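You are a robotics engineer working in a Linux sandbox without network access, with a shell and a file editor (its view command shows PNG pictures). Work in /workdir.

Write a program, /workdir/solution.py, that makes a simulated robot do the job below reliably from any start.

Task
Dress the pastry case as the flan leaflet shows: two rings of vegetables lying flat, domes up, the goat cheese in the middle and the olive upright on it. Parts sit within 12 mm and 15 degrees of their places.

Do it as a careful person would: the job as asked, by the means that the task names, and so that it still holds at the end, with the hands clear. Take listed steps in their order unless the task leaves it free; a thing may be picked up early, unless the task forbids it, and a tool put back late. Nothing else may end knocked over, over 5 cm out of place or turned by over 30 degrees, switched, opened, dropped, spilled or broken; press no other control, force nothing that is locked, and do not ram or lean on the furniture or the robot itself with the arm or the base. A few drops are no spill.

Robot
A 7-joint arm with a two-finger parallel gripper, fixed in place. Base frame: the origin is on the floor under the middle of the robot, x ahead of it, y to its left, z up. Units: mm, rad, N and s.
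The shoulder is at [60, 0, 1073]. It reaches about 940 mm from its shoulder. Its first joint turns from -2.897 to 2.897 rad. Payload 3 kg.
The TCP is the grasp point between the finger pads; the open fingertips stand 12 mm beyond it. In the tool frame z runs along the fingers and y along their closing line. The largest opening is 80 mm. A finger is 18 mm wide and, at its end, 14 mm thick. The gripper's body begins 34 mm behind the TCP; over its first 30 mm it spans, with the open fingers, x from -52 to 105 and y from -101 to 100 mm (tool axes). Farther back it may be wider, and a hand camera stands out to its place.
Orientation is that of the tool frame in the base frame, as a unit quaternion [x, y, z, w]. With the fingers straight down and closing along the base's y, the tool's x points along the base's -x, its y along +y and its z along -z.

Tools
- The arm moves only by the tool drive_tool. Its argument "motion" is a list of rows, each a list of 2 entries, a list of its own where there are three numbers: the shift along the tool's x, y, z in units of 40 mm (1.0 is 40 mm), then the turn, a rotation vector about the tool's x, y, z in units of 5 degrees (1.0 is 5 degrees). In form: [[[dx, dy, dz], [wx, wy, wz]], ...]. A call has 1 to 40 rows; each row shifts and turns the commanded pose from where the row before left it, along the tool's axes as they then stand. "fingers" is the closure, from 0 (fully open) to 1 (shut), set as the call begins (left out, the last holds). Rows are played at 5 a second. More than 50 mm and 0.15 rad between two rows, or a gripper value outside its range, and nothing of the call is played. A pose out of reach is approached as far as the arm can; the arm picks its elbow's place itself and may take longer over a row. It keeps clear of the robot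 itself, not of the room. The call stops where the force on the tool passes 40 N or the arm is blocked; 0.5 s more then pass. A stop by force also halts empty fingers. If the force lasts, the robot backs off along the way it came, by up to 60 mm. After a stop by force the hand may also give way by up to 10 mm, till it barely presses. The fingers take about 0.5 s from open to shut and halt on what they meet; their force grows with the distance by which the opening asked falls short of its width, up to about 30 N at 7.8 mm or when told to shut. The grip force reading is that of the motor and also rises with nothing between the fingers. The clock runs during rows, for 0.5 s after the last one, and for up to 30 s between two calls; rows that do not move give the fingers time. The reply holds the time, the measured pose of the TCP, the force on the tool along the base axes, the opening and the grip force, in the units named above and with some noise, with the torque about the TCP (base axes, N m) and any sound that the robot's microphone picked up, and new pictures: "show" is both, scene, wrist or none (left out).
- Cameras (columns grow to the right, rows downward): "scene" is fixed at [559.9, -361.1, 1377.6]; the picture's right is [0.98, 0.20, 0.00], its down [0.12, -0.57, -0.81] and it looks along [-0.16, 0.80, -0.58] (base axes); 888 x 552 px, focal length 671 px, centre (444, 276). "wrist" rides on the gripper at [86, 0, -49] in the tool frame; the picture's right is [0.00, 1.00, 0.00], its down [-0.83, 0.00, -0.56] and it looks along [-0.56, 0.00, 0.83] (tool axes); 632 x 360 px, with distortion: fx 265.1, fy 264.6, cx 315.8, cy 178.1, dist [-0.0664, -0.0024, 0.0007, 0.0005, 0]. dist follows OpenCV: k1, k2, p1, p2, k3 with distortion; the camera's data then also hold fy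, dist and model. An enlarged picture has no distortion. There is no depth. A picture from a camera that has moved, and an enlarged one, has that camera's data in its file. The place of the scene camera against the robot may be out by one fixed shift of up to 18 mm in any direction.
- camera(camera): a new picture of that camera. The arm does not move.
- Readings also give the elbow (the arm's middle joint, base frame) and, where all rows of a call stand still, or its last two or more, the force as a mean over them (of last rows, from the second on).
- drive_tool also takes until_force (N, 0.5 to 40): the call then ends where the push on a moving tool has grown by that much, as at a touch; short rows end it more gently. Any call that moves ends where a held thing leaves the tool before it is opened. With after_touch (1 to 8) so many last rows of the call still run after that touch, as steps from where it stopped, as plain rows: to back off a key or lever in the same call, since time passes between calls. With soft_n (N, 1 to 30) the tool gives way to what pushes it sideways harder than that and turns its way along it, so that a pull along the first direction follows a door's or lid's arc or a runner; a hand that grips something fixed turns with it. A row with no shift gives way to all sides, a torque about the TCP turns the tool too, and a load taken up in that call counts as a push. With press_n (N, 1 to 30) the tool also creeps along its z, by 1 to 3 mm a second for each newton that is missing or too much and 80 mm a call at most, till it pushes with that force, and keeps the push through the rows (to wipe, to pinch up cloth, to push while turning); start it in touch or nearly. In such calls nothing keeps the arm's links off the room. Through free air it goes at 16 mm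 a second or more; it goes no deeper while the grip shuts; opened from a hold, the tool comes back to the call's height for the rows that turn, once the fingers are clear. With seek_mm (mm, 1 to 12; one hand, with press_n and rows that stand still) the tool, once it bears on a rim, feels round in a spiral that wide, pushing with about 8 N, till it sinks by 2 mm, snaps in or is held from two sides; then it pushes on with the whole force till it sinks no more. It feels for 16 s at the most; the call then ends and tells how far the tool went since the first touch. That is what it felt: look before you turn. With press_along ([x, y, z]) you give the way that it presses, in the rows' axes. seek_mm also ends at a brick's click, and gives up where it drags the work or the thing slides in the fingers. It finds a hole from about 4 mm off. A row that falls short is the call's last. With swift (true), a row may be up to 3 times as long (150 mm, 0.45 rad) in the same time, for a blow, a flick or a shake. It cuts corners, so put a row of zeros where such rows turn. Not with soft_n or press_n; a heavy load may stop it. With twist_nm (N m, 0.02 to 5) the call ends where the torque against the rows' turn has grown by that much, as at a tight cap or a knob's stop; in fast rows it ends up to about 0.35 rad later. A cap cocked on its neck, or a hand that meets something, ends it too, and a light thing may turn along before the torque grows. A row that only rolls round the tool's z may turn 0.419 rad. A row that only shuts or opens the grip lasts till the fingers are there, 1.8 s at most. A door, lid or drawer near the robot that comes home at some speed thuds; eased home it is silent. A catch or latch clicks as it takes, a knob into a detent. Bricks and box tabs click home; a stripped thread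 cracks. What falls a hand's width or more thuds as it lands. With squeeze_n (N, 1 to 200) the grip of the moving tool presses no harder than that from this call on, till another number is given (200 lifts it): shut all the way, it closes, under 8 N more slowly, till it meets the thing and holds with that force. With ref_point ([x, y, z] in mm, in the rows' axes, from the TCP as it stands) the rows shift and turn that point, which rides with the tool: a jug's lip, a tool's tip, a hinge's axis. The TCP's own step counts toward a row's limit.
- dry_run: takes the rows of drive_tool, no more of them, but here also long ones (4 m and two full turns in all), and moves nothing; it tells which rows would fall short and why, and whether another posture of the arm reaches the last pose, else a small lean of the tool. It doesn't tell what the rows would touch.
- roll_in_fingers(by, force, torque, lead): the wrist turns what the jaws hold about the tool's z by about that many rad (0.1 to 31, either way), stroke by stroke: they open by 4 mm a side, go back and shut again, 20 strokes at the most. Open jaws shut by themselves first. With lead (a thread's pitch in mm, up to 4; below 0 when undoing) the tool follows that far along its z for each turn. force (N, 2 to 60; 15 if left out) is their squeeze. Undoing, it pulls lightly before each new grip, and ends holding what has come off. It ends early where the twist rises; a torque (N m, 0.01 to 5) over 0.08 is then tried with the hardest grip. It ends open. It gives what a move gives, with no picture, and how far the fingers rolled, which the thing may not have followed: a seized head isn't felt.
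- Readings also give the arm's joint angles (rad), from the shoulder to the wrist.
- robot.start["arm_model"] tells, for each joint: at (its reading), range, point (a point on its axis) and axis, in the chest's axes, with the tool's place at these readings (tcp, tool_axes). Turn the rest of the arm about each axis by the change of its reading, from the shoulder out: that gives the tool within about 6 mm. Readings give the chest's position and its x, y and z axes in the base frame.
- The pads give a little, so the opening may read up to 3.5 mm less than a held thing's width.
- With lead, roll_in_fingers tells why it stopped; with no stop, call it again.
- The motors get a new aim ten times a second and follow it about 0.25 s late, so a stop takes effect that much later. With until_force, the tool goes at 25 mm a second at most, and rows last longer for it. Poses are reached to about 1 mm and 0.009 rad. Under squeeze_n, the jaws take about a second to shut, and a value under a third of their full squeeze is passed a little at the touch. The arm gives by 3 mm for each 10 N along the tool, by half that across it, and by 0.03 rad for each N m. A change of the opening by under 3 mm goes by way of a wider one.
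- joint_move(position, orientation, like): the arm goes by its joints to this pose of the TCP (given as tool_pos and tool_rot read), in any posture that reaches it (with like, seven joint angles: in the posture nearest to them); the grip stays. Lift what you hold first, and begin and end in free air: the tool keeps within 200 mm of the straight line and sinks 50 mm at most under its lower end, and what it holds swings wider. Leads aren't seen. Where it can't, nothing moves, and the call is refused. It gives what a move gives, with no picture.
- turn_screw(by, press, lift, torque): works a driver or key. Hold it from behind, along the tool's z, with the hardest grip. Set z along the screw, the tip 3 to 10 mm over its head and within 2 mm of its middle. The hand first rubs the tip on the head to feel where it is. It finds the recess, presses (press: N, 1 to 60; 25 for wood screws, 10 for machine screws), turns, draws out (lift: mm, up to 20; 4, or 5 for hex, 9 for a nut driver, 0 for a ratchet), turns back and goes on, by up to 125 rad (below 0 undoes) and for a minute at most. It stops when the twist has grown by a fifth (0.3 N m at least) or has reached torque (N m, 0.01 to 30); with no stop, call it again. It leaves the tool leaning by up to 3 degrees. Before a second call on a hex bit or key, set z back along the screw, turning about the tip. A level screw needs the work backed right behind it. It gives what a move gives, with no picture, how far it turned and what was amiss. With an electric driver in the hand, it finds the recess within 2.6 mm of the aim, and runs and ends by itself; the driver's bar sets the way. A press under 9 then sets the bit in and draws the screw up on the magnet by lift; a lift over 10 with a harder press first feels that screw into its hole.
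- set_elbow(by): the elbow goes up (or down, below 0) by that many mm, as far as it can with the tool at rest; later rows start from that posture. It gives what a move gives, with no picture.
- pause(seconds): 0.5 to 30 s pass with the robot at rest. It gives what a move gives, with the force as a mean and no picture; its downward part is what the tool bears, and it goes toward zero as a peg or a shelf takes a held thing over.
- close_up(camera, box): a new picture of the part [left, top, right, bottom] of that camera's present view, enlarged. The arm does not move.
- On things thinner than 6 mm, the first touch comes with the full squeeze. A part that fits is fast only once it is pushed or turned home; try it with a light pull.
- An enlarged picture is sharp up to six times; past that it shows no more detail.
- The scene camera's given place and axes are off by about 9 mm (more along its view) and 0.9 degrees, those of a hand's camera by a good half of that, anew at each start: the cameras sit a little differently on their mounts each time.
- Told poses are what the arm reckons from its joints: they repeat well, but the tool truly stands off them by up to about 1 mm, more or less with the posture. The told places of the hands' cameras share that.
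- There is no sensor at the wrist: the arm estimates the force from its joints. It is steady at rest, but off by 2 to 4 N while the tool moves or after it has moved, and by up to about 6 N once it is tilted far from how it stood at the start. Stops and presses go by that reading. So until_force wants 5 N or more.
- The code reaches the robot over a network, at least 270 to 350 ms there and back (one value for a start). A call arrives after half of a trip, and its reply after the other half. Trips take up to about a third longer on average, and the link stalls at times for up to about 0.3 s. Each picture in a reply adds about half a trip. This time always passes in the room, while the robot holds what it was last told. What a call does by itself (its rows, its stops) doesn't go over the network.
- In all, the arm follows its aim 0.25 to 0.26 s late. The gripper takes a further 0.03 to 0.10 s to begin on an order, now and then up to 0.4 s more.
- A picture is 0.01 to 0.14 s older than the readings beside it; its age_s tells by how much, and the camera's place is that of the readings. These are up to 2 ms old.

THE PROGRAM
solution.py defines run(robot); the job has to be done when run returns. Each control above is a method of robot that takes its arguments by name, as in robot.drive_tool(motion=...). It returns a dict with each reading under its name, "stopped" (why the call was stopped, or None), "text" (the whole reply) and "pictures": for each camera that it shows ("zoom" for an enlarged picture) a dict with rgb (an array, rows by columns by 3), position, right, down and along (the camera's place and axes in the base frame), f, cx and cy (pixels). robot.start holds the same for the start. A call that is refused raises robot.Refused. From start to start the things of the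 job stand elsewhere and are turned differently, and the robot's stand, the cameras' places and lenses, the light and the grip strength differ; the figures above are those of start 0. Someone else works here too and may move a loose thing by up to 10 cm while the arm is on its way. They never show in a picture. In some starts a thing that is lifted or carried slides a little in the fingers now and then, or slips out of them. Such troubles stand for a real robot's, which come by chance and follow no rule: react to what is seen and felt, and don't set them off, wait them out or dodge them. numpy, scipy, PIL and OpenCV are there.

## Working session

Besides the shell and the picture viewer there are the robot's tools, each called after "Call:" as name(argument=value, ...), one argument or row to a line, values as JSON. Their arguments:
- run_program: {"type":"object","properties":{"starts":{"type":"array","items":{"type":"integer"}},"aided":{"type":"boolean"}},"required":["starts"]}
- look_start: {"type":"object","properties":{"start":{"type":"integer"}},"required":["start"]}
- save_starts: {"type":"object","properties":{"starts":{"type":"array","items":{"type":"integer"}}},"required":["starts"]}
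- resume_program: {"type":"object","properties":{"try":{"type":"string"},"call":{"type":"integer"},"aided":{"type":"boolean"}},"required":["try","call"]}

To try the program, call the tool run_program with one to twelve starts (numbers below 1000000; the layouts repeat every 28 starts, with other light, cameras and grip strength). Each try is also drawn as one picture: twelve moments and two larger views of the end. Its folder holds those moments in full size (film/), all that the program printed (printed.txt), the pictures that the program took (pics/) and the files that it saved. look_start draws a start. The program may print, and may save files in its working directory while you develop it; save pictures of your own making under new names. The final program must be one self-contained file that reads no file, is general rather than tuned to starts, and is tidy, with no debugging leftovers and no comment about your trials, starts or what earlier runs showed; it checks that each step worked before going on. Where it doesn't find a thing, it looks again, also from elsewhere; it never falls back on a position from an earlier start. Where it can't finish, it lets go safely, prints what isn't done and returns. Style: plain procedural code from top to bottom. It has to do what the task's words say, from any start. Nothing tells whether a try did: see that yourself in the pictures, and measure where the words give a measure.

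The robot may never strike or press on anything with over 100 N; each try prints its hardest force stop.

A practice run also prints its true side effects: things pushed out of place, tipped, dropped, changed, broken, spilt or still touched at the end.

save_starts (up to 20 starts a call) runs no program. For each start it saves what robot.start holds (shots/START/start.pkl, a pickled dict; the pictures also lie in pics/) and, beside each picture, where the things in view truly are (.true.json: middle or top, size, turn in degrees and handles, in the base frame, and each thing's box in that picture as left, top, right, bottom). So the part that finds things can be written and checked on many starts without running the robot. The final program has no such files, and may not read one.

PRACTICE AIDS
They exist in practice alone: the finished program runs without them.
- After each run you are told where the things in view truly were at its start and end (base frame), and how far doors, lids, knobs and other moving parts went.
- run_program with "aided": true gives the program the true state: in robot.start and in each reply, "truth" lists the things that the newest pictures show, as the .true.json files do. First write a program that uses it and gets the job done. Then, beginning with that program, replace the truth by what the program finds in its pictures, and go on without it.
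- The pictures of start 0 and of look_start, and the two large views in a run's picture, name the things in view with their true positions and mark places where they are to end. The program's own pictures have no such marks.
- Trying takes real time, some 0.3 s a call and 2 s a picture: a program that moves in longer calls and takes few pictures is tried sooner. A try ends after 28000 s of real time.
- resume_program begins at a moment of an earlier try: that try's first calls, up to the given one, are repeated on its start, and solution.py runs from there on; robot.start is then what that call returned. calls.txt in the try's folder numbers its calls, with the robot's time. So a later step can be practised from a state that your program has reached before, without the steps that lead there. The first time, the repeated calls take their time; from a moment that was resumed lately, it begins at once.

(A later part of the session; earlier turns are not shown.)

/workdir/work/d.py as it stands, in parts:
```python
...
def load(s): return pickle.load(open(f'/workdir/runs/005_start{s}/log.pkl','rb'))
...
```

```bash
cd /workdir/work && cat p4_room.py p5_parts.py x_debug.py sub.py rp.py
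```

```text
# ---------------------------------------------------------------- the case, the board and the leaflet

def mosaic(views, grid, kind):
    """The likeness to a kind on a grid, as a mean over the views that see each point."""
    total, count = np.zeros(grid.shape[:2]), np.zeros(grid.shape[:2])
    for view in views:
        rgb, seen = sample(view, grid)
        total += likeness(kind, rgb) * seen
        count += seen
    return (total / np.maximum(count, 1)).astype(np.float32)


def spot_case(views, around, half, heights):
    """The yellow disc of the case's size that stands out best, and how well it does."""
    radius = np.hypot(*np.mgrid[-160:161:5, -160:161:5])
    inner, outer = (radius > 100) & (radius < 130), (radius > 138) & (radius < 160)
    core = radius <= 100
    kernel = 0.8 * inner / inner.sum() + 0.2 * core / core.sum() - outer / outer.sum()
    best = (0.0, None)
    for height in heights:
        grid = plane(np.append(around[:2], height), 0.0, (half, half), 5.0)
        score = cv2.filter2D(mosaic(views, grid, "case"), -1, kernel, borderType=cv2.BORDER_CONSTANT)
        if score.max() > best[0]:
            best = (score.max(), grid[np.unravel_index(score.argmax(), score.shape)])
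    return best


def spun(image, angle):
    """A map as it looks in axes turned by the angle about its middle."""
    rows, columns = image.shape
    matrix = cv2.getRotationMatrix2D(((columns - 1) / 2, (rows - 1) / 2), np.degrees(angle), 1.0)
    return cv2.warpAffine(image, matrix, (columns, rows))


def edge_pair(profile, step, apart):
    """A rising edge before the middle and a falling one after it, so far apart: strength and both places."""
    at = (np.arange(len(profile)) - (len(profile) - 1) / 2) * step
    gap = at[None] - at[:, None]
    score = (profile[:, None] - profile[None]) * ((abs(gap - apart) < 4 + 0.025 * apart) & (at[:, None] < 0) & (at[None] > 0))
    i, j = np.unravel_index(score.argmax(), score.shape)
    return score[i, j], at[i], at[j]


def find_board(views, centre, angle, swings, step):
    """The board as a rectangle of paler wood round the centre; its angle is that of its long sides."""
    grid = plane(centre, angle, (640, 400), step)
    slopes, count = np.zeros((2,) + grid.shape[:2], np.float32), np.zeros(grid.shape[:2])
    for view in views:
        rgb, seen = sample(view, grid)
        wood = ndimage.binary_erosion(seen & (likeness("wood", rgb) > 0.5), iterations=int(5 / step + 0.5))
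        pale = cv2.GaussianBlur(np.log(rgb[..., 2] + 6), (0, 0), 1.0)
        slopes += np.clip(np.array(np.gradient(pale)) / step, -0.02, 0.02) * wood
        count += wood
    slopes = (slopes / np.maximum(count, 1)).astype(np.float32)
    trials = [(*edge_pair(spun(slopes[0] * np.cos(s) - slopes[1] * np.sin(s), s).sum(axis=1), step, BOARD_SIZE[1]), s)
              for s in swings]
    strength, front, back, swing = max(trials)
    band = slice(int((400 + front + 10) / step), int((400 + back - 10) / step))
    lengthwise = spun(slopes[1] * np.cos(swing) + slopes[0] * np.sin(swing), swing)[band].sum(axis=0)
    _, left, right = edge_pair(lengthwise, step, BOARD_SIZE[0])
    angle += swing
    axes = np.array([heading(angle), heading(angle + np.pi / 2), UP])
    return {"centre": centre + np.array([left + right, front + back, 0]) / 2 @ axes, "angle": angle, "axes": axes,
            "half": np.array([right - left, back - front]) / 2, "score": strength * step / (right - left)}


def find_leaflet(views, board):
    """The middle of the leaflet's foot and its direction: a long edge from wood to paper behind the board."""
    centre = board["centre"] + (board["half"][1] + 170) * board["axes"][1] - BOARD_THICKNESS * UP
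    maps = [mosaic(views, plane(centre, board["angle"], (520, 220), 4.0), kind) for kind in ("wood", "paper")]
    strip = np.repeat([1.0, 0.0], 5)[:, None] * np.ones(int(LEAFLET_WIDTH / 4))
    best = {"score": -1.0}
    for swing in np.radians(np.arange(-35, 36)):
        wood, paper = (cv2.filter2D(spun(image, swing), -1, kernel / strip.sum(), borderType=cv2.BORDER_CONSTANT)
                       for image, kernel in zip(maps, (strip, 1 - strip)))
        score = wood * paper
        if score.max() > best["score"]:
            grid = plane(centre, board["angle"] + swing, (520, 220), 4.0)
            best = {"score": score.max(), "foot": grid[np.unravel_index(score.argmax(), score.shape)],
                    "angle": board["angle"] + swing}
    return best


def in_case(job, points):
    return length((points - job["case"]["centre"])[..., :2]) < CASE_WALL[-1, 0]


def ground(job, points, slack=0.0):
    """The height of the table, the board or the filling under each point; slack widens the board."""
    board = job["board"]
    on_board = np.all(abs((points - board["centre"]) @ board["axes"][:2].T) < board["half"] + slack, axis=-1)
    return np.where(in_case(job, points), job["case"]["centre"][2] - RIM_OVER_FILLING,
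                    board["centre"][2] - BOARD_THICKNESS * ~on_board)


# ---------------------------------------------------------------- finding the parts

# The share of its outline that a well-seen part shows.
SURE = {"tomato": 0.78, "courgette": 0.74, "aubergine": 0.7, "onion": 0.72, "mushroom": 0.76, "cheese": 0.88,
        "olive": 0.72}


def tilt(thing):
    """The angle by which a part is off lying flat or standing upright."""
    return np.arccos(np.clip(thing["axis"][2] if thing["kind"] in DOMES else abs(thing["axis"][2]), -1, 1))


def flat_at(kind, spot, height):
    return part(kind, np.append(spot[:2], height + HEIGHT[kind] / 2))


def supports(job, kind, spot, doubt=10.0):
    """The heights of the level surfaces on which a part within doubt of this spot may stand."""
    heights = set(ground(job, spot + doubt * heading(np.arange(8) * np.pi / 4)).tolist())
    heights.update(thing["centre"][2] + HEIGHT[thing["kind"]] / 2 for thing in job["things"]
                   if thing["kind"] in FACE_RADIUS and tilt(thing) < 0.1 and length((thing["centre"] - spot)[:2]) < 25
                   and ((kind, thing["kind"]) == ("olive", "cheese") or spot[2] > thing["centre"][2] + 10))
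    return sorted(heights)


def resting_poses(job, kind, spot):
    """The usual poses of a part near this spot: flat, or leaning on an edge of the board."""
    board = job["board"]
    poses = [flat_at(kind, spot, height) for height in supports(job, kind, spot)]
    offset = (spot - board["centre"]) @ board["axes"][:2].T
    for i in np.flatnonzero(abs(abs(offset) - board["half"] - 10) < 25):
        outward = board["axes"][i] * np.sign(offset[i])
        poses.append(part(kind, np.append(spot[:2], board["centre"][2] + HEIGHT[kind] / 2 - 4), unit(UP + outward / 2)))
    return poses


def fallen_poses(job, kind, spot):
    """The poses of a part near this spot that has rolled over or lies propped on something."""
    heights = supports(job, kind, spot)
    ways = heading(job["board"]["angle"] + np.arange(6) * np.pi / 3)
    if kind in DOMES:
        poses = [dict(flat_at(kind, spot, height), axis=-UP) for height in heights]
    else:
        poses = [part(kind, np.append(spot[:2], height + RADIUS[kind]), way)
                 for height in heights for way in heading(job["board"]["angle"] + np.arange(6) * np.pi / 6)]
    if kind != "olive":
        poses += [part(kind, np.append(spot[:2], heights[-1] + 19), unit(UP + 0.8 * way)) for way in ways]
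    if in_case(job, spot):
        poses.append(flat_at(kind, spot, heights[0] + 17))
    return poses


def best_fit(views, poses, reach):
    """The best of the fits that start from these poses."""
    rough = sorted((fit(views, start, [reach, (reach + 6) / 2, 6, 4, 3], LEVEL) for start in poses),
                   key=lambda found: -found["score"])
    if rough[0]["score"] < 0.1:
        return rough[0]
    return max((fit(views, start, [6, 4, 3, 2.5, 2, 2], FREE) for start in rough[:3]), key=lambda found: found["score"])


def propped(job, thing):
    """Whether the part touches anything that could keep it from lying flat."""
    points = surface(thing)
    gaps = [solid_distance(points, job["case"]["centre"], UP, CASE_WALL)]
    gaps += [thing_distance(points, other) for other in neighbours(job, thing)]
    return np.min(gaps) < 2.5 or np.ptp([ground(job, points, slack) for slack in (-2.0, 2.0)]) > 0


def settle(job, views, thing):
    """Set a fitted part exactly flat on its surface where the pictures allow it, and never below that surface."""
    kind, spot = thing["kind"], thing["centre"]
    flats = [flat_at(kind, spot, height) for height in supports(job, kind, spot, 4.5)]
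    flat = max((fit(views, start, [4, 2.5, 2, 2], LEVEL) for start in flats), key=lambda found: found["score"])
    allowance = 0.15 * ramp(tilt(thing), 0.3, 0.15) if propped(job, thing) else 0.35 * ramp(tilt(thing), 0.5, 0.3)
    if flat["score"] > thing["score"] - 0.02 - allowance * ramp(abs(flat["centre"][2] - spot[2]), 9, 5):
        return flat
    points = surface(thing)
    return dict(thing, centre=spot + max(np.max(ground(job, points, -2.0) - points[:, 2]), 0) * UP)


def locate(job, views, kind, spot, known=()):
    """The best fit of a part of this kind near the spot."""
    found = best_fit(views, resting_poses(job, kind, spot) + list(known), 8 if known else 18)
    if 0.25 < found["score"] < SURE[kind] or (kind == "olive" and found["score"] > 0.25):
        fallen = best_fit(views, fallen_poses(job, kind, found["centre"]), 8)
        if fallen["score"] > found["score"] + 0.02:
            found = fallen
    return settle(job, views, found) if found["score"] > 0.25 else found


def shows(view, thing):
    """Whether this view shows the part clearly about where it is thought to be; glare can blot it out."""
    return fit([view], thing, [4, 2.5, 2], LEVEL)["score"] > SURE[thing["kind"]] - 0.22


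def follow(job, views, thing):
    """The best fit of a known part about where it was."""
    views = [view for view in views if shows(view, thing)] or views
    if tilt(thing) < 0.01:
        found = fit(views, thing, [4, 3, 2], LEVEL)
        if found["score"] > SURE[thing["kind"]]:
            return found
    return locate(job, views, thing["kind"], thing["centre"], [thing])


def candidates(job, views, kind, centre, half):
    """Spots where the colours suggest a part of this kind, the likeliest first."""
    grid = plane(centre, job["board"]["angle"], half, 2.0)
    grid[..., 2] = ground(job, grid) + 10
    total, count = np.zeros(grid.shape[:2], np.float32), np.zeros(grid.shape[:2], np.float32)
    for view in views:
        rgb, seen = sample(view, grid)
        signal = (shades(rgb) @ CONTRAST[kind]).astype(np.float32)
        signal[~seen] = signal.max()
        standing_out = cv2.morphologyEx(signal, cv2.MORPH_TOPHAT, np.ones((int(RADIUS[kind]) + 14,) * 2))
        total += ramp(standing_out, 0.15, 0.4) * likeness(kind, rgb) * seen
        count += seen
    colour = total / np.maximum(count, 1)
    response = cv2.GaussianBlur(colour, (0, 0), RADIUS[kind] / 3) - cv2.GaussianBlur(colour, (0, 0), RADIUS[kind])
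    peaks = (response == ndimage.maximum_filter(response, 11)) & (response > 0.03)
    return grid[peaks][np.argsort(-response[peaks])][:4 * COUNT[kind] + 6]


def take_stock(job, views, centre, half):
    """Replace what is known of the parts in a region by what these views show."""
    def inside(thing):
        return np.all(abs((thing["centre"] - centre) @ job["board"]["axes"][:2].T) < half)

    shown = [thing for thing in job["things"] if inside(thing) and any(in_sight(view, thing) for view in views)]
    kept = without(job["things"], *shown)
    found = [follow(job, views, thing) for thing in shown]
    sure = kept + [thing for thing in found if thing["score"] > SURE[thing["kind"]] - 0.1]
    # A part that is seen just where it was needs less proof than a new one.
    ranked = [(thing["score"] + 0.2 * (length(thing["centre"] - old["centre"]) < 6), thing) for thing, old in zip(found, shown)]
    for kind in COUNT:
        if sum(thing["kind"] == kind for thing in sure if any(thing is other for other in found)) >= COUNT[kind]:
            continue
        for spot in candidates(job, views, kind, centre, np.add(half, 20)):
            if not any(length((thing["centre"] - spot)[:2]) < RADIUS[thing["kind"]] + 5
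                       and (thing["kind"], kind) != ("cheese", "olive") for thing in sure):
                thing = locate(job, views, kind, spot)
                ranked.append((thing["score"], thing))
                if thing["score"] > SURE[kind] + 0.05:
                    sure.append(thing)
    for proof, thing in sorted(ranked, key=lambda entry: -entry[0]):
        missing = sum(other["kind"] == thing["kind"] for other in kept) < COUNT[thing["kind"]]
        if proof > SURE[thing["kind"]] - 0.2 * missing and not any(overlap(thing, other) for other in kept):
            kept.append(thing)
    job["things"] = kept


def without(things, *others):
    return [thing for thing in things if not any(thing is other for other in others)]


def nearest(job, kind, spot, within):
    """The known part of this kind that is nearest to the spot, if there is one within that distance."""
    near = [thing for thing in job["things"] if thing["kind"] == kind and length(thing["centre"] - spot) < within]
    return min(near, key=lambda thing: length(thing["centre"] - spot), default=None)


import copy, pickle, time, traceback
np.set_printoptions(precision=1, suppress=True, linewidth=250)
_S = {"out": None, "n": 0, "log": [], "jobs": {}}
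def show(t): return "%s(%.0f,%.0f,%.1f|%d|%.2f)" % (t["kind"][:3], *t["centre"], np.degrees(tilt(t)), t["score"])
def show_pose(p, f):
    l, y, t = lean_and_yaw(p, f)
    return "yaw %.0f lean %.0f strain %.1f" % (np.degrees(y), np.degrees(length(l)), strain(p, f))
def note(*x, job=None):
    if job: _S["jobs"][_S["n"]] = copy.deepcopy({k: v for k, v in job.items() if k not in ("robot", "reading")})
    print("[%d]" % _S["n"], *x, file=_S["out"], flush=True)
_run = run
class _Robot:
    def __init__(s, r): s.r = r; s.start = r.start; s.Refused = r.Refused
    def __getattr__(s, name):
        def call(**k):
            r = getattr(s.r, name)(**k); _S["n"] += 1
            _S["log"].append((name, k, dict(r, pictures={c: dict(p, rgb=None) for c, p in r.get("pictures", {}).items()})))
            return r
        return call
def run(robot):
    _S["out"] = open("out.txt", "w"); t0 = time.process_time()
    try: _run(_Robot(robot))
    finally:
        note("cpu", time.process_time() - t0)
        pickle.dump((robot.start, _S["log"]), open("log.pkl", "wb")); pickle.dump(_S["jobs"], open("jobs.pkl", "wb"))
def sub(f,a,b):
    s=open(f).read(); assert s.count(a)==1,(f,a,s.count(a)); open(f,'w').write(s.replace(a,b))
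def between(f,a,b,new):
    s=open(f).read(); i=s.index(a); j=s.index(b,i) if b else len(s); open(f,'w').write(s[:i]+new+s[j:])
# loads a run's log; view(n) gives the wrist view of call n
from lib import *
import os,time
class Replay:
    class Refused(Exception): pass
    def __init__(s,run):
        s.dir=f'/workdir/runs/{run}'; s.start,s.log=pickle.load(open(s.dir+'/log.pkl','rb')); s.n=0
        s.files={}
        for c in ('wrist','scene'):
            fs=sorted(glob.glob(f'{s.dir}/pics/*_{c}.png'),key=lambda f:int(os.path.basename(f).split('_')[0]))
            calls=[i+1 for i,(n,k,r) in enumerate(s.log) if c in r['pictures']]
            s.files.update({(n,c):f for n,f in zip(calls,fs[len(fs)-len(calls):])})
    def reply(s,n):
        name,k,r=s.log[n-1]; r=dict(r)
        r['pictures']={c:dict(p,rgb=cv2.imread(s.files[n,c])[...,::-1].copy()) for c,p in r['pictures'].items()}
        return r
    def __getattr__(s,name):
        def call(**k):
            s.n+=1
            assert s.log[s.n-1][0]==name,(s.n,name,s.log[s.n-1][0])
            return s.reply(s.n)
        return call
    def view(s,job,n):
        r=s.reply(n); p=r['pictures']['wrist']
        fr=Rotation.from_matrix(np.array([p['right'],p['down'],p['along']]).T@CAMERA_AXES).as_matrix()
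        v=make_view(p,(p['position']-fr@CAMERA_AT,fr),next(x[2]['width'] for x in s.log[n-1::-1] if 'width' in x[2])); aim_view(v,job['mount']); v['job']=job; v['n']=n; v['rgb']*=s.gains()
        return v
    def gains(s):
        if 'g' not in s.__dict__: s.g=balance([make_view(s.reply(n)['pictures']['wrist']) for n in s.shots()[:4]])
        return s.g
    def shots(s): return [i+1 for i,(n,k,r) in enumerate(s.log) if 'wrist' in r['pictures']]
    def job(s,n):
        if 'jobs' not in s.__dict__: s.jobs=pickle.load(open(s.dir+'/jobs.pkl','rb'))
        j=s.jobs[max(k for k in s.jobs if k<=n)]
        return dict(j,things=[dict(t) for t in j['things']],reading=next(x[2] for x in s.log[n-1::-1] if 'width' in x[2]))
    def raw(s,n,scale=1): return cv2.resize(s.reply(n)['pictures']['wrist']['rgb'][...,::-1],None,fx=scale,fy=scale,interpolation=cv2.INTER_CUBIC)
```

View /workdir/start0/pics/000_scene.png

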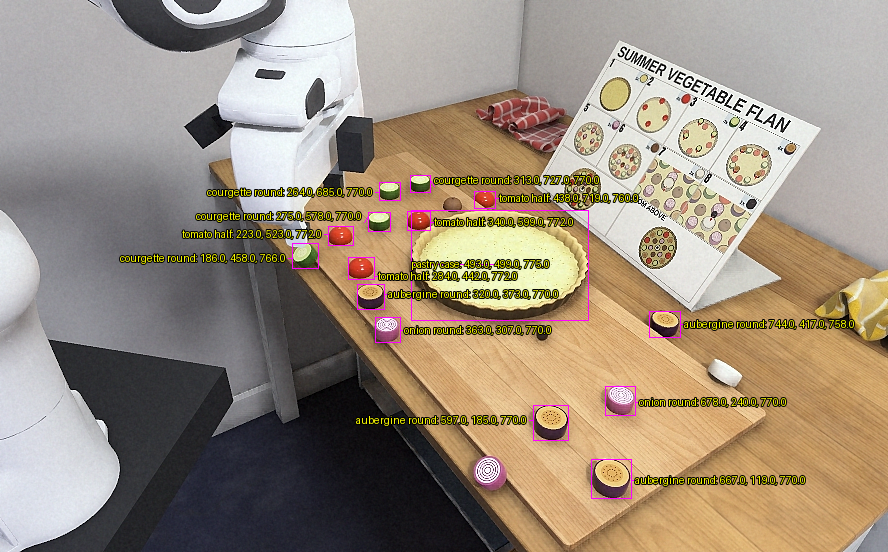

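```bash
cd /workdir && ls; ls start0 start0/pics shots | head -80; ls runs; ls runs/015_start84; cat shots/28/pics/*scene*.true.json 2>/dev/null | head -c 3000
```

```text
pics
runs
shots
solution.py
start0
work
shots:
0
1
10
11
12
13
2
28
29
3
30
31
32
33
34
35
36
37
38
39
4
40
41
5
56
57
58
59
6
60
61
62
63
64
65
66
67
68
69
7
8
84
85
86
87
88
89
9
90
91
92
93
94
95

start0:
pics

start0/pics:
000_scene.json
000_scene.png
000_wrist.json
000_wrist.png
002_start1
003_start0
004_start7
005_start0
005_start1
005_start11
005_start2
005_start5
005_start6
005_start7
005_start8
006_start1
007_start1
007_start11
007_start7
008_start6
009_start0
009_start10
009_start12
009_start13
009_start3
009_start4
009_start6
009_start8
009_start9
010_start6
011_start1
011_start6
011_start8
012_start0
012_start1
012_start2
012_start3
012_start4
012_start5
012_start7
012_start9
015_start36
015_start37
015_start39
015_start40
015_start41
015_start63
015_start68
015_start84
015_start88
015_start90
015_start91
015_start94
calls.txt
film
film.png
jobs.pkl
log.pkl
out.txt
pics
printed.txt
solution.py
{"time_s": 0.0, "things": [{"name": "pastry case", "centre": [493.0, 499.0, 775.0], "size": [272.0, 272.0, 26.0], "yaw": 41.0, "tilt": 0, "foot_top_z": [762.0, 788.0], "box": [435, 198, 604, 314]}, {"name": "tomato half", "centre": [284.0, 442.0, 772.0], "size": [40.0, 40.0, 21.0], "yaw": -63.0, "tilt": 0, "foot_top_z": [762.0, 783.0], "box": [375, 252, 399, 273]}, {"name": "courgette round", "centre": [186.0, 458.0, 766.0], "size": [38.0, 38.0, 17.0], "yaw": -97.0, "tilt": 30, "foot_top_z": [746.0, 787.0], "box": [321, 238, 345, 262]}, {"name": "aubergine round", "centre": [597.0, 185.0, 770.0], "size": [40.0, 40.0, 17.0], "yaw": 143.0, "tilt": 0, "foot_top_z": [762.0, 779.0], "box": [557, 406, 590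, 439]}, {"name": "tomato half", "centre": [223.0, 523.0, 772.0], "size": [40.0, 40.0, 21.0], "yaw": -156.0, "tilt": 0, "foot_top_z": [762.0, 783.0], "box": [354, 218, 377, 238]}, {"name": "courgette round", "centre": [275.0, 578.0, 770.0], "size": [38.0, 38.0, 17.0], "yaw": -98.0, "tilt": 0, "foot_top_z": [762.0, 779.0], "box": [391, 202, 412, 222]}, {"name": "aubergine round", "centre": [667.0, 120.0, 770.0], "size": [40.0, 40.0, 17.0], "yaw": -12.0, "tilt": 0, "foot_top_z": [762.0, 779.0], "box": [612, 460, 649, 497]}, {"name": "tomato half", "centre": [340.0, 599.0, 772.0], "size": [40.0, 40.0, 21.0], "yaw": -47.0, "tilt": 0, "foot_top_z": [762.0, 783.0], "box": [428, 200, 450, 219]}, {"name": "courgette round", "centre": [264.0, 685.0, 770.0], "size": [38.0, 38.0, 17.0], "yaw": -22.0, "tilt": 0, "foot_top_z": [762.0, 779.0], "box": [399, 169, 419, 187]}, {"name": "aubergine round", "centre": [320.0, 373.0, 770.0], "size": [40.0, 40.0, 17.0], "yaw": -134.0, "tilt": 0, "foot_top_z": [762.0, 779.0], "box": [385, 281, 411, 306]}, {"name": "tomato half", "centre": [438.0, 719.0, 760.0], "size": [40.0, 40.0, 21.0], "yaw": 112.0, "tilt": 0, "foot_top_z": [750.0, 771.0], "box": [491, 175, 511, 192]}, {"name": "courgette round", "centre": [313.0, 727.0, 770.0], "size": [38.0, 38.0, 17.0], "yaw": 136.0, "tilt": 0, "foot_top_z": [762.0, 779.0], "box": [429, 160, 448, 177]}, {"name": "aubergine round", "centre": [744.0, 417.0, 758.0], "size": [40.0, 40.0, 17.0], "yaw": 140.0, "tilt": 0, "foot_top_z": [750.0, 767.0], "box": [662, 302, 691, 328]}, {"name": "onion round", "centre": [363.0, 307.0, 770.0], "size": [34.0, 34.0, 17.0], "yaw": -99.0, "tilt": 0, "foot_top_z": [762.0, 779.0], "box": [404, 316, 427, 340]}, {"name": "mushroom cap", "centre": [103.0, 630.0, 771.0], "size":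 [34.0, 34.0, 18.0], "yaw": -117.0, "tilt": 0, "foot_top_z": [762.0, 780.0], "box": [311, 179, 330, 194]}, {"name": "onion round", "centre": [678.0, 240.0, 770.0], "size": [34.0, 34.0, 17.0], "yaw": 54.0, "tilt": 0, "foot_top_z": [762.0, 779.0], "box": [623, 384, 652, 412]}]}
```

View /workdir/start0/pics/000_wrist.png

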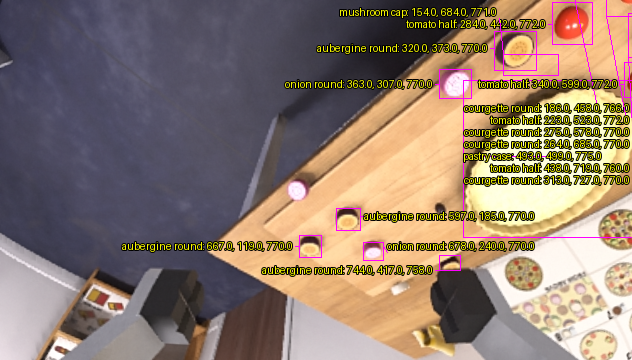

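```bash
cd /workdir && python - <<'E'
import json,glob
for s in list(range(14))+list(range(28,42)):
    for f in sorted(glob.glob(f'shots/{s}/pics/*scene*.true.json')):
        d=json.load(open(f))
        print(s,[(t['name'],t['centre'],t['yaw']) for t in d['things'] if not any(k in t['name'] for k in ('tomato','courg','auberg','onion','mush','olive','cheese'))], [k for k in d if k not in('things','time_s')])
E
ls runs/015_start84/pics | head -30; ls pics | head; ls work
```

```text
0 [('pastry case', [493.0, 499.0, 775.0], 41.0)] []
1 [('pastry case', [403.0, 488.0, 775.0], -45.0)] []
2 [('pastry case', [509.0, 382.0, 775.0], -45.0)] []
3 [('pastry case', [438.0, 382.0, 775.0], -45.0)] []
4 [('pastry case', [509.0, 382.0, 775.0], -45.0)] []
5 [('pastry case', [403.0, 417.0, 775.0], -45.0)] []
6 [('pastry case', [509.0, 453.0, 775.0], -45.0)] []
7 [('pastry case', [297.0, 453.0, 775.0], -45.0)] []
8 [('pastry case', [291.0, 532.0, 775.0], -45.0)] []
9 [('pastry case', [368.0, 382.0, 775.0], -45.0)] []
10 [('pastry case', [438.0, 453.0, 775.0], -45.0)] []
11 [('pastry case', [509.0, 382.0, 775.0], -45.0)] []
12 [('pastry case', [368.0, 453.0, 775.0], -45.0)] []
13 [('pastry case', [438.0, 453.0, 775.0], -45.0)] []
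28 [('pastry case', [493.0, 499.0, 775.0], 41.0)] []
29 [('pastry case', [403.0, 488.0, 775.0], -45.0)] []
30 [('pastry case', [509.0, 382.0, 775.0], -45.0)] []
31 [('pastry case', [438.0, 382.0, 775.0], -45.0)] []
32 [('pastry case', [509.0, 382.0, 775.0], -45.0)] []
33 [('pastry case', [403.0, 417.0, 775.0], -45.0)] []
34 [('pastry case', [509.0, 453.0, 775.0], -45.0)] []
35 [('pastry case', [297.0, 453.0, 775.0], -45.0)] []
36 [('pastry case', [291.0, 532.0, 775.0], -45.0)] []
37 [('pastry case', [368.0, 382.0, 775.0], -45.0)] []
38 [('pastry case', [438.0, 453.0, 775.0], -45.0)] []
39 [('pastry case', [509.0, 382.0, 775.0], -45.0)] []
40 [('pastry case', [368.0, 453.0, 775.0], -45.0)] []
41 [('pastry case', [438.0, 453.0, 775.0], -45.0)] []
000_scene.json
000_scene.png
000_wrist.json
000_wrist.png
003_wrist.json
003_wrist.png
006_wrist.json
006_wrist.png
008_wrist.json
008_wrist.png
011_wrist.json
011_wrist.png
014_wrist.json
014_wrist.png
016_wrist.json
016_wrist.png
019_wrist.json
019_wrist.png
021_wrist.json
021_wrist.png
024_wrist.json
024_wrist.png
027_wrist.json
027_wrist.png
029_wrist.json
029_wrist.png
032_wrist.json
032_wrist.png
034_wrist.json
034_wrist.png
base.py
build.sh
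d.py
e1.py
e10.py
e11.py
e12.py
e13.py
e14.py
e15.py
e16.py
e17.py
e18.py
e19.py
e2.py
e20.py
e21.py
e22.py
e23.py
e24.py
e25.py
e26.py
e27.py
e28.py
e29.py
e3.py
e30.py
e31.py
e32.py
e33.py
e34.py
e35.py
e36.py
e37.py
e38.py
e39.py
e4.py
e40.py
e41.py
e42.py
e43.py
e44.py
e45.py
e46.py
e47.py
e48.py
e49.py
e5.py
e50.py
e51.py
e6.py
e7.py
e8.py
e9.py
edges.pkl
job010.pkl
leaf.png
leaf.py
leafb.png
lg.sh
lib.py
m0.png
m12.png
m4.png
m8.png
mont.py
mount0.pkl
mount10.pkl
mount12.pkl
mount13.pkl
mount3.pkl
mount4.pkl
mount6.pkl
mount8.pkl
mount9.pkl
mounts.pkl
o1.txt
o2.txt
p1_head.py
p2_see.py
p3_cal.py
p4_room.py
p5_parts.py
p6_arm.py
p7_plan.py
p8_main.py
prof.py
rp.py
sub.py
summ.py
t.png
t2.png
things0.pkl
things10.pkl
things12.pkl
things13.pkl
things3.pkl
things4.pkl
things6.pkl
things8.pkl
things9.pkl
tile.py
x_debug.py
x_stage1.py
```

View /workdir/work/leaf.png

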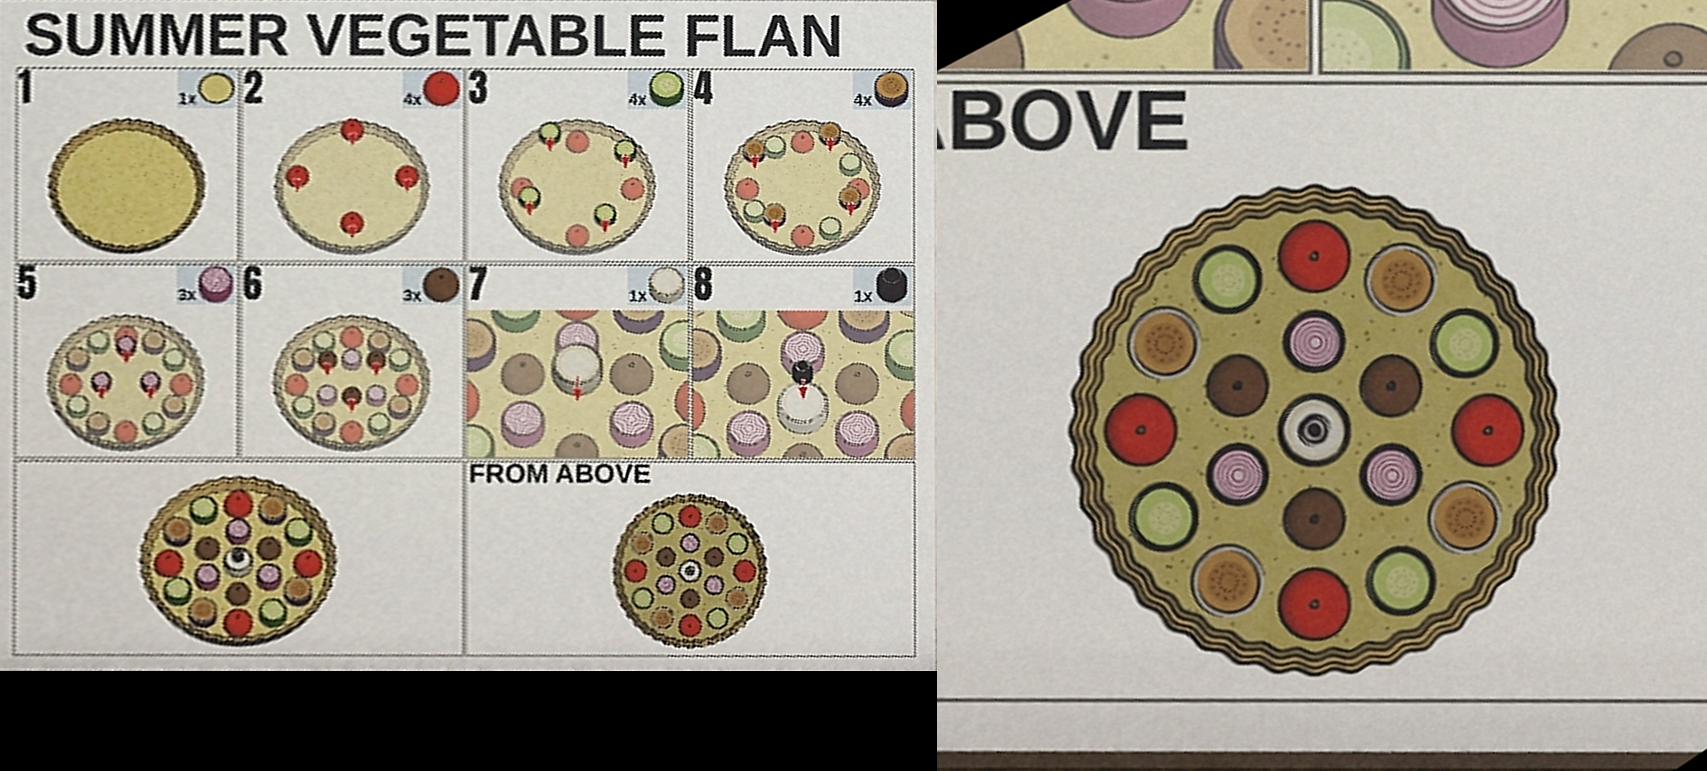

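View /workdir/runs/015_start84/film.png

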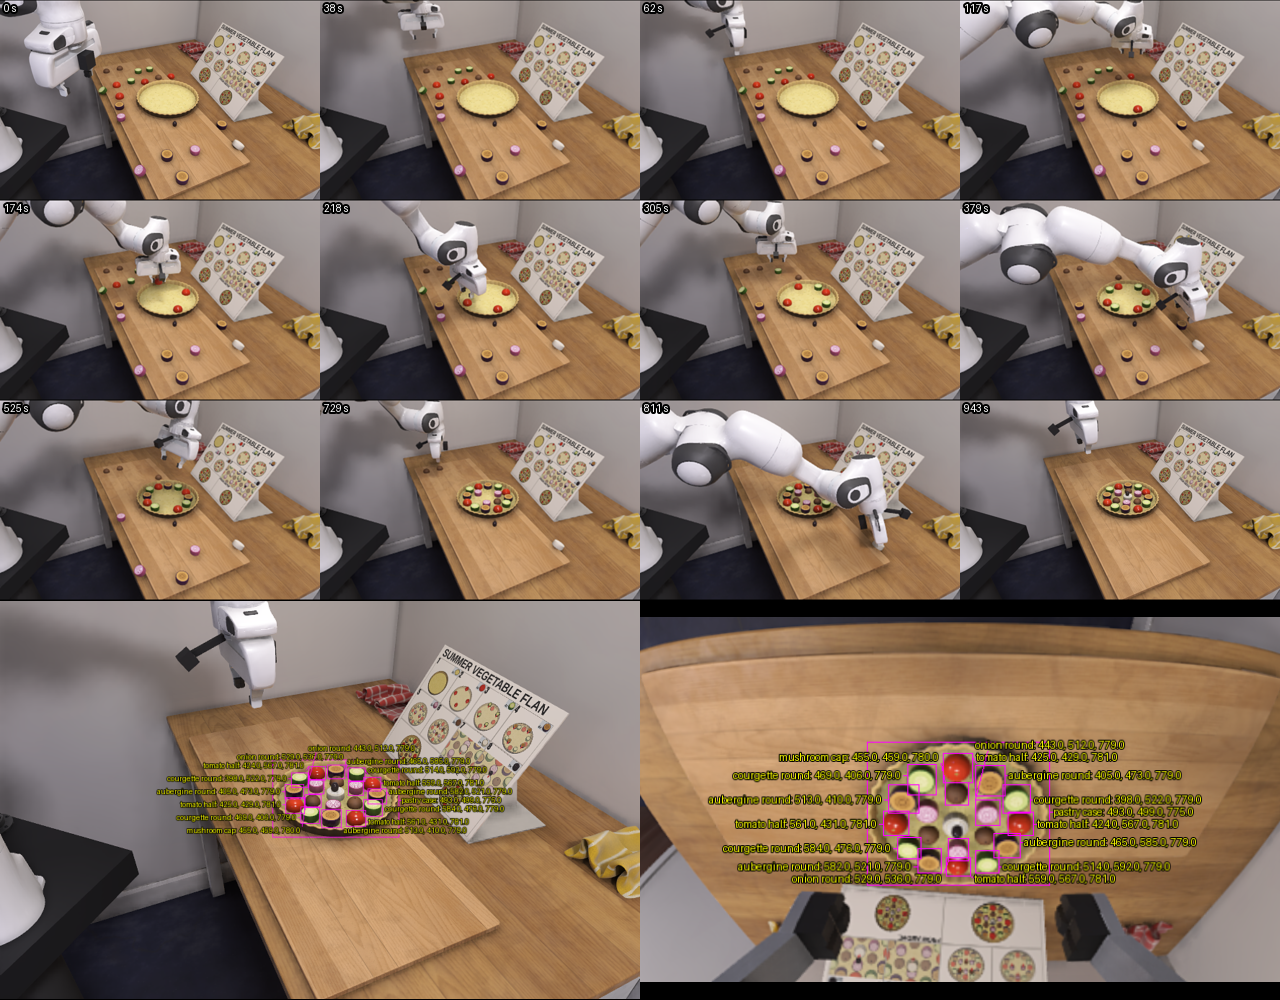

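```bash
cd /workdir/work && cat lg.sh summ.py; grep -c searched ../runs/01[25]*/out.txt; grep -h "searched\|LOST" ../runs/01[25]*/out.txt | cut -c1-220; python - <<'E'
import json,glob
for s in range(14):
    seen={}
    for k in (s,s+28,s+56,s+84):
        for f in glob.glob(f'/workdir/shots/{k}/pics/*.true.json'):
            for t in json.load(open(f))['things']:
                seen[(t['name'][:3],round(t['centre'][0]/8),round(t['centre'][1]/8))]=t
    print(s,len(seen),[(t['name'][:3],t['centre'],t['tilt']) for t in seen.values() if t['tilt']>0 or t['centre'][2]<765 or t['name'][:3] in ('oli','bla','goa')])
E
```

```text
#!/bin/bash
# lg.sh run from to
awk -v a=$2 -v b=$3 '{n=substr($1,2)+0} n>=a&&n<=b' /workdir/runs/$1/out.txt | awk '!(/release/ && p~/release/){print} {p=$0}' | sed 's/ strain 0.0//; s/: the force on the tool changed.*/ FORCE/; s/ over [0-9.]* gap 6.0 open 6.0//' | cut -c1-${4:-150}
import sys,re
for r in sys.argv[1:]:
    L=open(f'/workdir/runs/{r}/out.txt').read().strip().split('\n'); print('##',r,L[-1]); o=[]
    for l in L:
        n=l[1:l.index(']')]
        if '=== place' in l: w=l.split(); o.append(f'| {n}:{w[4][:3]}{w[3]}'+(f'.{w[6]}' if w[6]!='0' else ''))
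        for k in ('searched','LOST','stock','final'):
            if f'] {k}' in l: o.append(k.upper()[:5])
        m=re.search(r'\] case .* \[(.*)\]$',l)
        if m and max(abs(float(x)) for x in m.group(1).split())>3: o.append('CASE'+m.group(1))
        m=re.search(r'held (\S+) -> (\S+) .* turn (\S+)',l)
        if m and float(m.group(2))>max(.35,1.5*float(m.group(1))): o.append('slid(%s)'%m.group(3))
        if '] drive' in l and 'None' not in l: o.append('STOP')
    print(' '.join(o))
../runs/012_start0/out.txt:1
../runs/012_start1/out.txt:0
../runs/012_start2/out.txt:0
../runs/012_start3/out.txt:0
../runs/012_start4/out.txt:2
../runs/012_start5/out.txt:0
../runs/012_start7/out.txt:1
../runs/012_start9/out.txt:0
../runs/015_start36/out.txt:0
../runs/015_start37/out.txt:2
../runs/015_start39/out.txt:0
../runs/015_start40/out.txt:0
../runs/015_start41/out.txt:1
../runs/015_start63/out.txt:1
../runs/015_start68/out.txt:1
../runs/015_start84/out.txt:0
../runs/015_start88/out.txt:0
../runs/015_start90/out.txt:0
../runs/015_start91/out.txt:1
../runs/015_start94/out.txt:0
[384] LOST OR MISSED [811.9 321.6 828.1] 80.0
[396] searched [811.9 321.6 751.3] che(815,333,766.5|20|0.82) 20
[50] LOST OR MISSED [576.2 314.  811.7] 20.7
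[60] searched [576.2 314.  770.8] oni(480,163,765.9|33|0.87) tom(567,325,781.3|0|0.96) oni(723,340,770.4|0|0.90) oni(638,199,770.4|0|0.80) 20
[536] LOST OR MISSED [559.  365.4 814.1] 0.8
[552] searched [559.  365.4 770.8] tom(440,449,781.3|0|0.96) mus(498,377,779.8|0|0.96) tom(576,449,781.3|0|0.95) cou(415,404,779.3|0|0.90) cou(531,475,779.3|0|0.89) tom(441,312,781.3|0|0.89) tom(576,313,781.3|0|0.88) oni
[84] LOST OR MISSED [129.8 568.8 814.9] 18.5
[94] searched [129.8 568.8 762.1] mus(-40,630,770.7|0|0.97) mus(66,733,770.7|0|0.89) cou(71,633,770.2|0|0.95) cou(122,686,770.2|0|0.95) cou(10,574,770.2|0|0.93) tom(128,568,772.6|0|0.89) tom(22,478,760.6|0|0.86) 20
[89] searched [211.1 489.7 762.3] mus(81,614,771.0|0|0.98) mus(30,559,771.0|0|0.96) mus(135,662,771.0|0|0.94) tom(288,542,772.8|0|0.98) cou(192,615,770.5|0|0.95) cou(80,503,770.5|0|0.95) cou(141,562,770.5|0|0.93) tom(137
[320] LOST OR MISSED [520.7 236.6 819.6] 17.5
[330] searched [520.7 236.6 762.3] cou(343,289,779.8|0|0.80) aub(451,406,779.8|0|0.72) che(556,283,770.0|0|1.35) tom(432,312,781.8|0|0.98) cou(457,358,779.8|0|0.78) aub(391,293,779.8|0|0.72) oni(592,186,770.8|0|0.72) 20
[346] LOST OR MISSED [411.6 509.8 815.6] 15.3
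[356] searched [411.6 509.8 771. ] tom(507,520,781.5|0|0.95) mus(490,433,780.0|0|0.91) tom(371,519,781.5|0|0.90) cou(532,429,779.5|0|0.89) tom(507,383,781.5|0|0.88) tom(372,378,781.5|0|0.88) cou(462,541,779.5|0|0.87) oni
[247] LOST OR MISSED [605.1 257.  819.5] 23.0
[257] searched [605.1 257.  762.2] oli(619,185,772.1|0|0.97) oni(626,395,758.7|0|0.88) aub(605,258,770.7|0|0.83) 20
[356] searched [414.2 667.8 750.2] tom(298,520,781.7|0|0.93) tom(434,519,781.7|0|0.96) aub(342,538,779.7|0|0.81) cou(389,545,779.7|0|0.78) oni(404,487,779.7|0|0.62) 19
[103] LOST OR MISSED [ 23.4 469.1 837.8] 80.0
[113] searched [ 23.4 469.1 750.6] mus(-38,630,771.4|0|0.97) cou(74,632,770.9|0|0.92) cou(12,573,770.9|0|0.91) tom(28,477,769.5|29|0.87) 20
0 17 [('cou', [186.0, 458.0, 766.0], 30), ('tom', [438.0, 719.0, 760.0], 0), ('aub', [744.0, 417.0, 758.0], 0)]
1 16 [('tom', [152.0, 487.0, 768.0], 24), ('aub', [322.0, 320.0, 766.0], 26), ('cou', [494.0, 660.0, 758.0], 0), ('tom', [550.0, 601.0, 766.0], 19), ('cou', [441.0, 705.0, 765.0], 23), ('mus', [51.0, 589.0, 766.0], 27), ('oni', [665.0, 497.0, 758.0], 0)]
2 16 [('aub', [766.0, 407.0, 758.0], 0), ('tom', [555.0, 612.0, 760.0], 0), ('cou', [239.0, 401.0, 765.0], 25), ('aub', [689.0, 472.0, 758.0], 0), ('mus', [290.0, 352.0, 766.0], 30), ('oni', [568.0, 73.0, 765.0], 29)]
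3 16 [('tom', [436.0, 630.0, 769.0], 32), ('aub', [747.0, 65.0, 766.0], 24), ('tom', [529.0, 574.0, 760.0], 0), ('cou', [175.0, 396.0, 766.0], 26)]
4 18 [('cou', [513.0, 642.0, 758.0], 0), ('oni', [481.0, 163.0, 766.0], 32)]
5 16 [('tom', [494.0, 589.0, 766.0], 18), ('cou', [424.0, 669.0, 758.0], 0), ('aub', [562.0, 518.0, 764.0], 20), ('mus', [201.0, 370.0, 766.0], 29)]
6 16 [('tom', [232.0, 483.0, 769.0], 28), ('cou', [511.0, 732.0, 758.0], 0), ('aub', [433.0, 277.0, 766.0], 24), ('aub', [738.0, 496.0, 758.0], 0), ('aub', [669.0, 551.0, 765.0], 20), ('oni', [816.0, 398.0, 765.0], 26)]
7 16 [('tom', [27.0, 478.0, 769.0], 32), ('aub', [564.0, 435.0, 766.0], 26), ('cou', [319.0, 686.0, 765.0], 22)]
8 17 [('tom', [16.0, 553.0, 768.0], 24), ('tom', [63.0, 511.0, 769.0], 27), ('aub', [577.0, 508.0, 764.0], 19), ('tom', [440.0, 645.0, 760.0], 0), ('aub', [669.0, 417.0, 758.0], 0), ('mus', [-130.0, 698.0, 765.0], 26)]
9 16 [('cou', [344.0, 654.0, 766.0], 27), ('aub', [523.0, 485.0, 765.0], 20)]
10 16 [('tom', [503.0, 670.0, 760.0], 0), ('cou', [414.0, 734.0, 765.0], 22), ('oni', [540.0, 98.0, 765.0], 26)]
11 16 [('tom', [667.0, 473.0, 768.0], 27), ('oni', [760.0, 8.0, 765.0], 29)]
12 16 [('tom', [128.0, 442.0, 768.0], 26), ('aub', [615.0, 472.0, 758.0], 0), ('aub', [369.0, 200.0, 766.0], 24), ('tom', [544.0, 557.0, 760.0], 0), ('cou', [368.0, 728.0, 758.0], 0)]
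13 16 [('aub', [723.0, 441.0, 758.0], 0), ('tom', [508.0, 653.0, 760.0], 0), ('oni', [460.0, 183.0, 766.0], 32)]
```

```bash
cd /workdir/work && ./lg.sh 015_start37 30 112 260; echo; ./lg.sh 015_start68 335 380 260
```

```text
[37] stock aub(520,486,764.1|17|0.78) aub(530,171,770.5|0|0.70) aub(597,68,770.5|0|0.70) aub(603,213,770.5|0|0.63) che(556,283,770.0|0|1.16) cou(140,561,770.5|0|0.85) cou(191,615,770.5|0|0.82) cou(80,502,770.5|0|0.80) cou(342,655,765.2|23|0.73) mus(30,559,771.
[37] mount [ -3.3   3.1 -13.4] [-2.3 -3.5 -8. ] [771.3]
[37] table cas(366,382,788.3|0|0.90) [366.7 381.4 762.3] [858.  328.5] -44.80 0.038 leaflet 0.94
[37] stock aub(521,485,764.9|17|0.81) aub(597,67,770.5|0|0.79) aub(531,170,770.5|0|0.77) aub(604,212,770.5|0|0.73) che(556,283,770.0|0|1.33) cou(191,615,770.5|0|0.88) cou(141,562,770.5|0|0.87) cou(80,502,770.5|0|0.87) cou(342,655,766.1|24|0.79) mus(81,614,771.
[39] case cas(366,381,788.3|0|0.92) [-0.5 -0.5  0. ]
[39] in case 1 | 20
[39] === place 0 tomato try 0 clock 78.1
[39] grip tom(276,547,772.5|0|0.91) cost -4.4 yaw 60 lean 0
[41] grip tom(276,547,772.5|0|0.92) cost -5.7 yaw 75 lean 0
[43] grip tom(276,546,772.5|0|0.90) cost -6.0 yaw 75 lean 0
[47] shut 37.8 4.5 [-0.9, 0.1, 0.6]
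[49] held 0.43 -> 0.56 [ 0.8 -0.   4.9] [-0.7  0.  -1.3] turn -6
[49] release cost -12.2 gap 5.0 room 3.0 miss 0.0 lift 0.0 flat -0 slant 0 yaw 120 lean 0
[51] held 0.43 -> 0.71 [ 0.8 -0.   4.9] [-0.5  0.  -1.3] turn -3
[51] release cost -12.3 gap 5.0 room 3.0 miss 0.0 lift 0.0 flat 3 slant 0 yaw 125 lean 3
[53] held 0.62 -> 0.61 [0.2 0.  3.6] [ 0.2  0.  -0.3] turn -0
[54] down [ 0.2 -0.3 -0.2] [0.3, 1.0, -0.1] 37.8
[59] case cas(366,381,788.3|0|0.91) [ 0.1 -0.3  0. ]
[59] in case 1 | 20
[59] === place 1 tomato try 0 clock 113.5
[59] grip tom(306,605,772.5|0|0.90) cost -4.4 yaw 112 lean 0
[61] grip tom(306,605,772.5|0|0.88) cost -5.7 yaw 97 lean 0
[63] grip tom(306,605,772.5|0|0.87) cost -6.0 yaw 98 lean 0
[67] shut 36.8 3.9 [0.7, -0.9, -1.6]
[69] held 0.62 -> 0.81 [0.3 0.  4.9] [-0.   0.  -0.6] turn -2
[69] release cost -12.2 gap 5.0 room 3.0 miss 0.0 lift 0.0 flat 0 slant 0 yaw 60 lean 0
[71] held 0.54 -> 0.54 [0.3 0.  4.9] [ 0.6 -0.   1.1] turn 9
[72] down [ 0.   0.2 -0.4] [-0.6, 0.5, -1.4] 36.8
[77] case cas(366,382,788.3|0|0.91) [-0.3 -0.1  0. ]
[77] in case 1 | 20
[77] === place 2 tomato try 0 clock 146.8
[77] grip tom(211,490,772.5|0|0.96) cost -4.3 yaw 82 lean 0
[79] grip tom(211,490,772.5|0|0.92) cost -5.7 yaw 97 lean 0
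[83] case cas(366,382,788.3|0|0.89) [0.1 0.1 0. ]
[83] in case 1 | 20
[89] searched [211.1 489.7 762.3] mus(81,614,771.0|0|0.98) mus(30,559,771.0|0|0.96) mus(135,662,771.0|0|0.94) tom(288,542,772.8|0|0.98) cou(192,615,770.5|0|0.95) cou(80,503,770.5|0|0.95) cou(141,562,770.5|0|0.93) tom(137,424,772.5|0|0.86) 20
[89] === place 2 tomato try 1 clock 170.9
[89] grip tom(288,542,772.8|0|0.98) cost -4.8 yaw 135 lean 0
[91] grip tom(288,542,772.8|0|0.87) cost -6.0 yaw 120 lean 0
[93] grip tom(288,542,772.8|0|0.90) cost -6.3 yaw 120 lean 0
[97] shut 37.2 4.7 [-0.5, 0.8, -1.6]
[99] held 0.59 -> 0.67 [-0.8 -0.   4.5] [-0.1  0.  -0.6] turn -2
[99] release cost -12.3 gap 5.0 room 3.0 miss 0.0 lift 0.0 flat -0 slant 0 yaw 120 lean 0
[101] held 0.54 -> 0.70 [-0.8 -0.   4.5] [-0.2  0.  -0.7] turn -3
[102] down [-0.4  0.2 -0.5] [-1.0, 0.9, -1.2] 37.2
[107] case cas(366,381,788.3|0|0.91) [-0.1 -0.3  0. ]
[107] in case 1 | 20
[107] === place 3 tomato try 0 clock 206.1
[107] grip tom(137,424,772.5|0|0.86) cost -4.5 yaw 120 lean 0
[109] grip tom(137,424,772.5|0|0.89) cost -5.7 yaw 105 lean 0
[111] grip tom(137,424,772.5|0|0.88) cost -6.0 yaw 105 lean 0

[335] down [ 0.2  0.1 -0.2] [0.5, -1.2, -1.1] 33.3
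[340] case cas(367,452,788.2|0|0.89) [-0.  -0.1  0. ]
[342] in case 2 | 20
[342] === place 15 mushroom try 0 clock 668.8
[342] grip mus(414,668,758.7|0|0.87) cost -3.7 yaw 53 lean 0
[346] grip mus(414,667,758.7|0|0.94) cost -5.0 yaw 52 lean 0
[350] case cas(367,452,788.2|0|0.84) [-0.2 -0.1  0. ]
[350] in case 1 | 19
[356] searched [414.2 667.8 750.2] tom(298,520,781.7|0|0.93) tom(434,519,781.7|0|0.96) aub(342,538,779.7|0|0.81) cou(389,545,779.7|0|0.78) oni(404,487,779.7|0|0.62) 19
[356] === place 15 mushroom try 1 clock 696.8
[356] grip mus(83,684,770.7|0|0.91) cost -4.0 yaw 135 lean 0
[358] grip mus(83,685,771.2|0|0.76) cost -6.0 yaw 120 lean 0
[360] grip mus(82,685,771.2|0|0.74) cost -6.3 yaw 120 lean 0
[364] shut 31.4 3.7 [-1.1, -0.3, 0.2]
[366] held 0.78 -> 0.78 [-0.7  0.   5.4] [-0.1  0.   0.1] turn -4
[366] release cost -9.0 gap 2.6 room 3.0 miss 2.0 lift 0.0 flat -0 slant 0 yaw 170 lean 0
[368] held 0.78 -> 0.79 [-0.7  0.   5.4] [-0.1  0.   0.1] turn -3
[369] down [-0.3  0.3 -0. ] [1.4, -0.5, 1.0] 31.4
[374] case cas(367,452,788.2|0|0.84) [ 0.2 -0.   0. ]
[376] in case 2 | 19
[376] === place 16 mushroom try 0 clock 738.9
[376] grip mus(31,630,770.7|0|0.79) cost -4.0 yaw 128 lean 0
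[378] grip mus(31,629,770.7|0|0.98) cost -5.3 yaw 142 lean 0
[380] grip mus(31,629,770.7|0|0.86) cost -5.5 yaw 142 lean 0
```

```bash
cd /workdir/work && ./lg.sh 015_start68 390 460 700 | grep -v "held\|release\|shut\|down"
```

```text
[394] case cas(367,452,788.2|0|0.88) [-0. -0.  0.]
[396] in case 2 | 19
[396] === place 17 mushroom try 0 clock 776.8
[399] case cas(367,451,788.2|0|0.87) [ 0.1 -0.4  0. ]
[399] in case 1 | oni(380,403,779.7|0|0.54) 19
[417] stock aub(391,365,779.7|0|0.79) aub(342,538,779.7|0|0.75) aub(279,427,779.7|0|0.74) aub(457,472,779.7|0|0.74) che(517,294,769.7|0|1.34) cou(389,545,779.7|0|0.88) cou(344,358,779.7|0|0.87) cou(460,428,779.7|0|0.80) cou(274,474,779.7|0|0.76) mus(357,501,780.2|0|0.89) mus(417,436,780.2|0|0.86) mus(414,667,759.2|0|0.83) oli(618,107,771.7|0|0.94) oni(380,403,779.7|0|0.74) oni(404,488,779.7|0|0.73) oni(316,464,779.7|0|0.70) tom(298,383,781.7|0|0.93) tom(435,519,781.7|0|0.92) tom(434,384,781.7|0|0.92) tom(299,520,781.7|0|0.89)
[417] === place 17 mushroom try 1 clock 809.0
[417] grip mus(414,667,759.2|0|0.83) cost -3.7 yaw 218 lean 0
[418] drive 20 [ 1.7 -1.5  1.3] None
[421] grip mus(414,667,759.2|0|0.91) cost -6.1 yaw 218 lean 0
[423] grip mus(414,667,759.2|0|0.91) cost -6.3 yaw 218 lean 0
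[437] case cas(367,452,788.2|0|0.79) [0.2 0.2 0. ]
[439] in case 2 | 20
[439] === place 18 cheese try 0 clock 856.0
[439] grip che(517,294,769.7|0|1.34) cost -4.8 yaw 128 lean 0
[443] grip che(516,294,769.7|0|1.14) cost -6.2 yaw 113 lean 0
[445] grip che(516,295,769.7|0|1.16) cost -6.3 yaw 112 lean 0
[459] case cas(367,452,788.2|0|0.90) [-0.1 -0.1  0. ]
```

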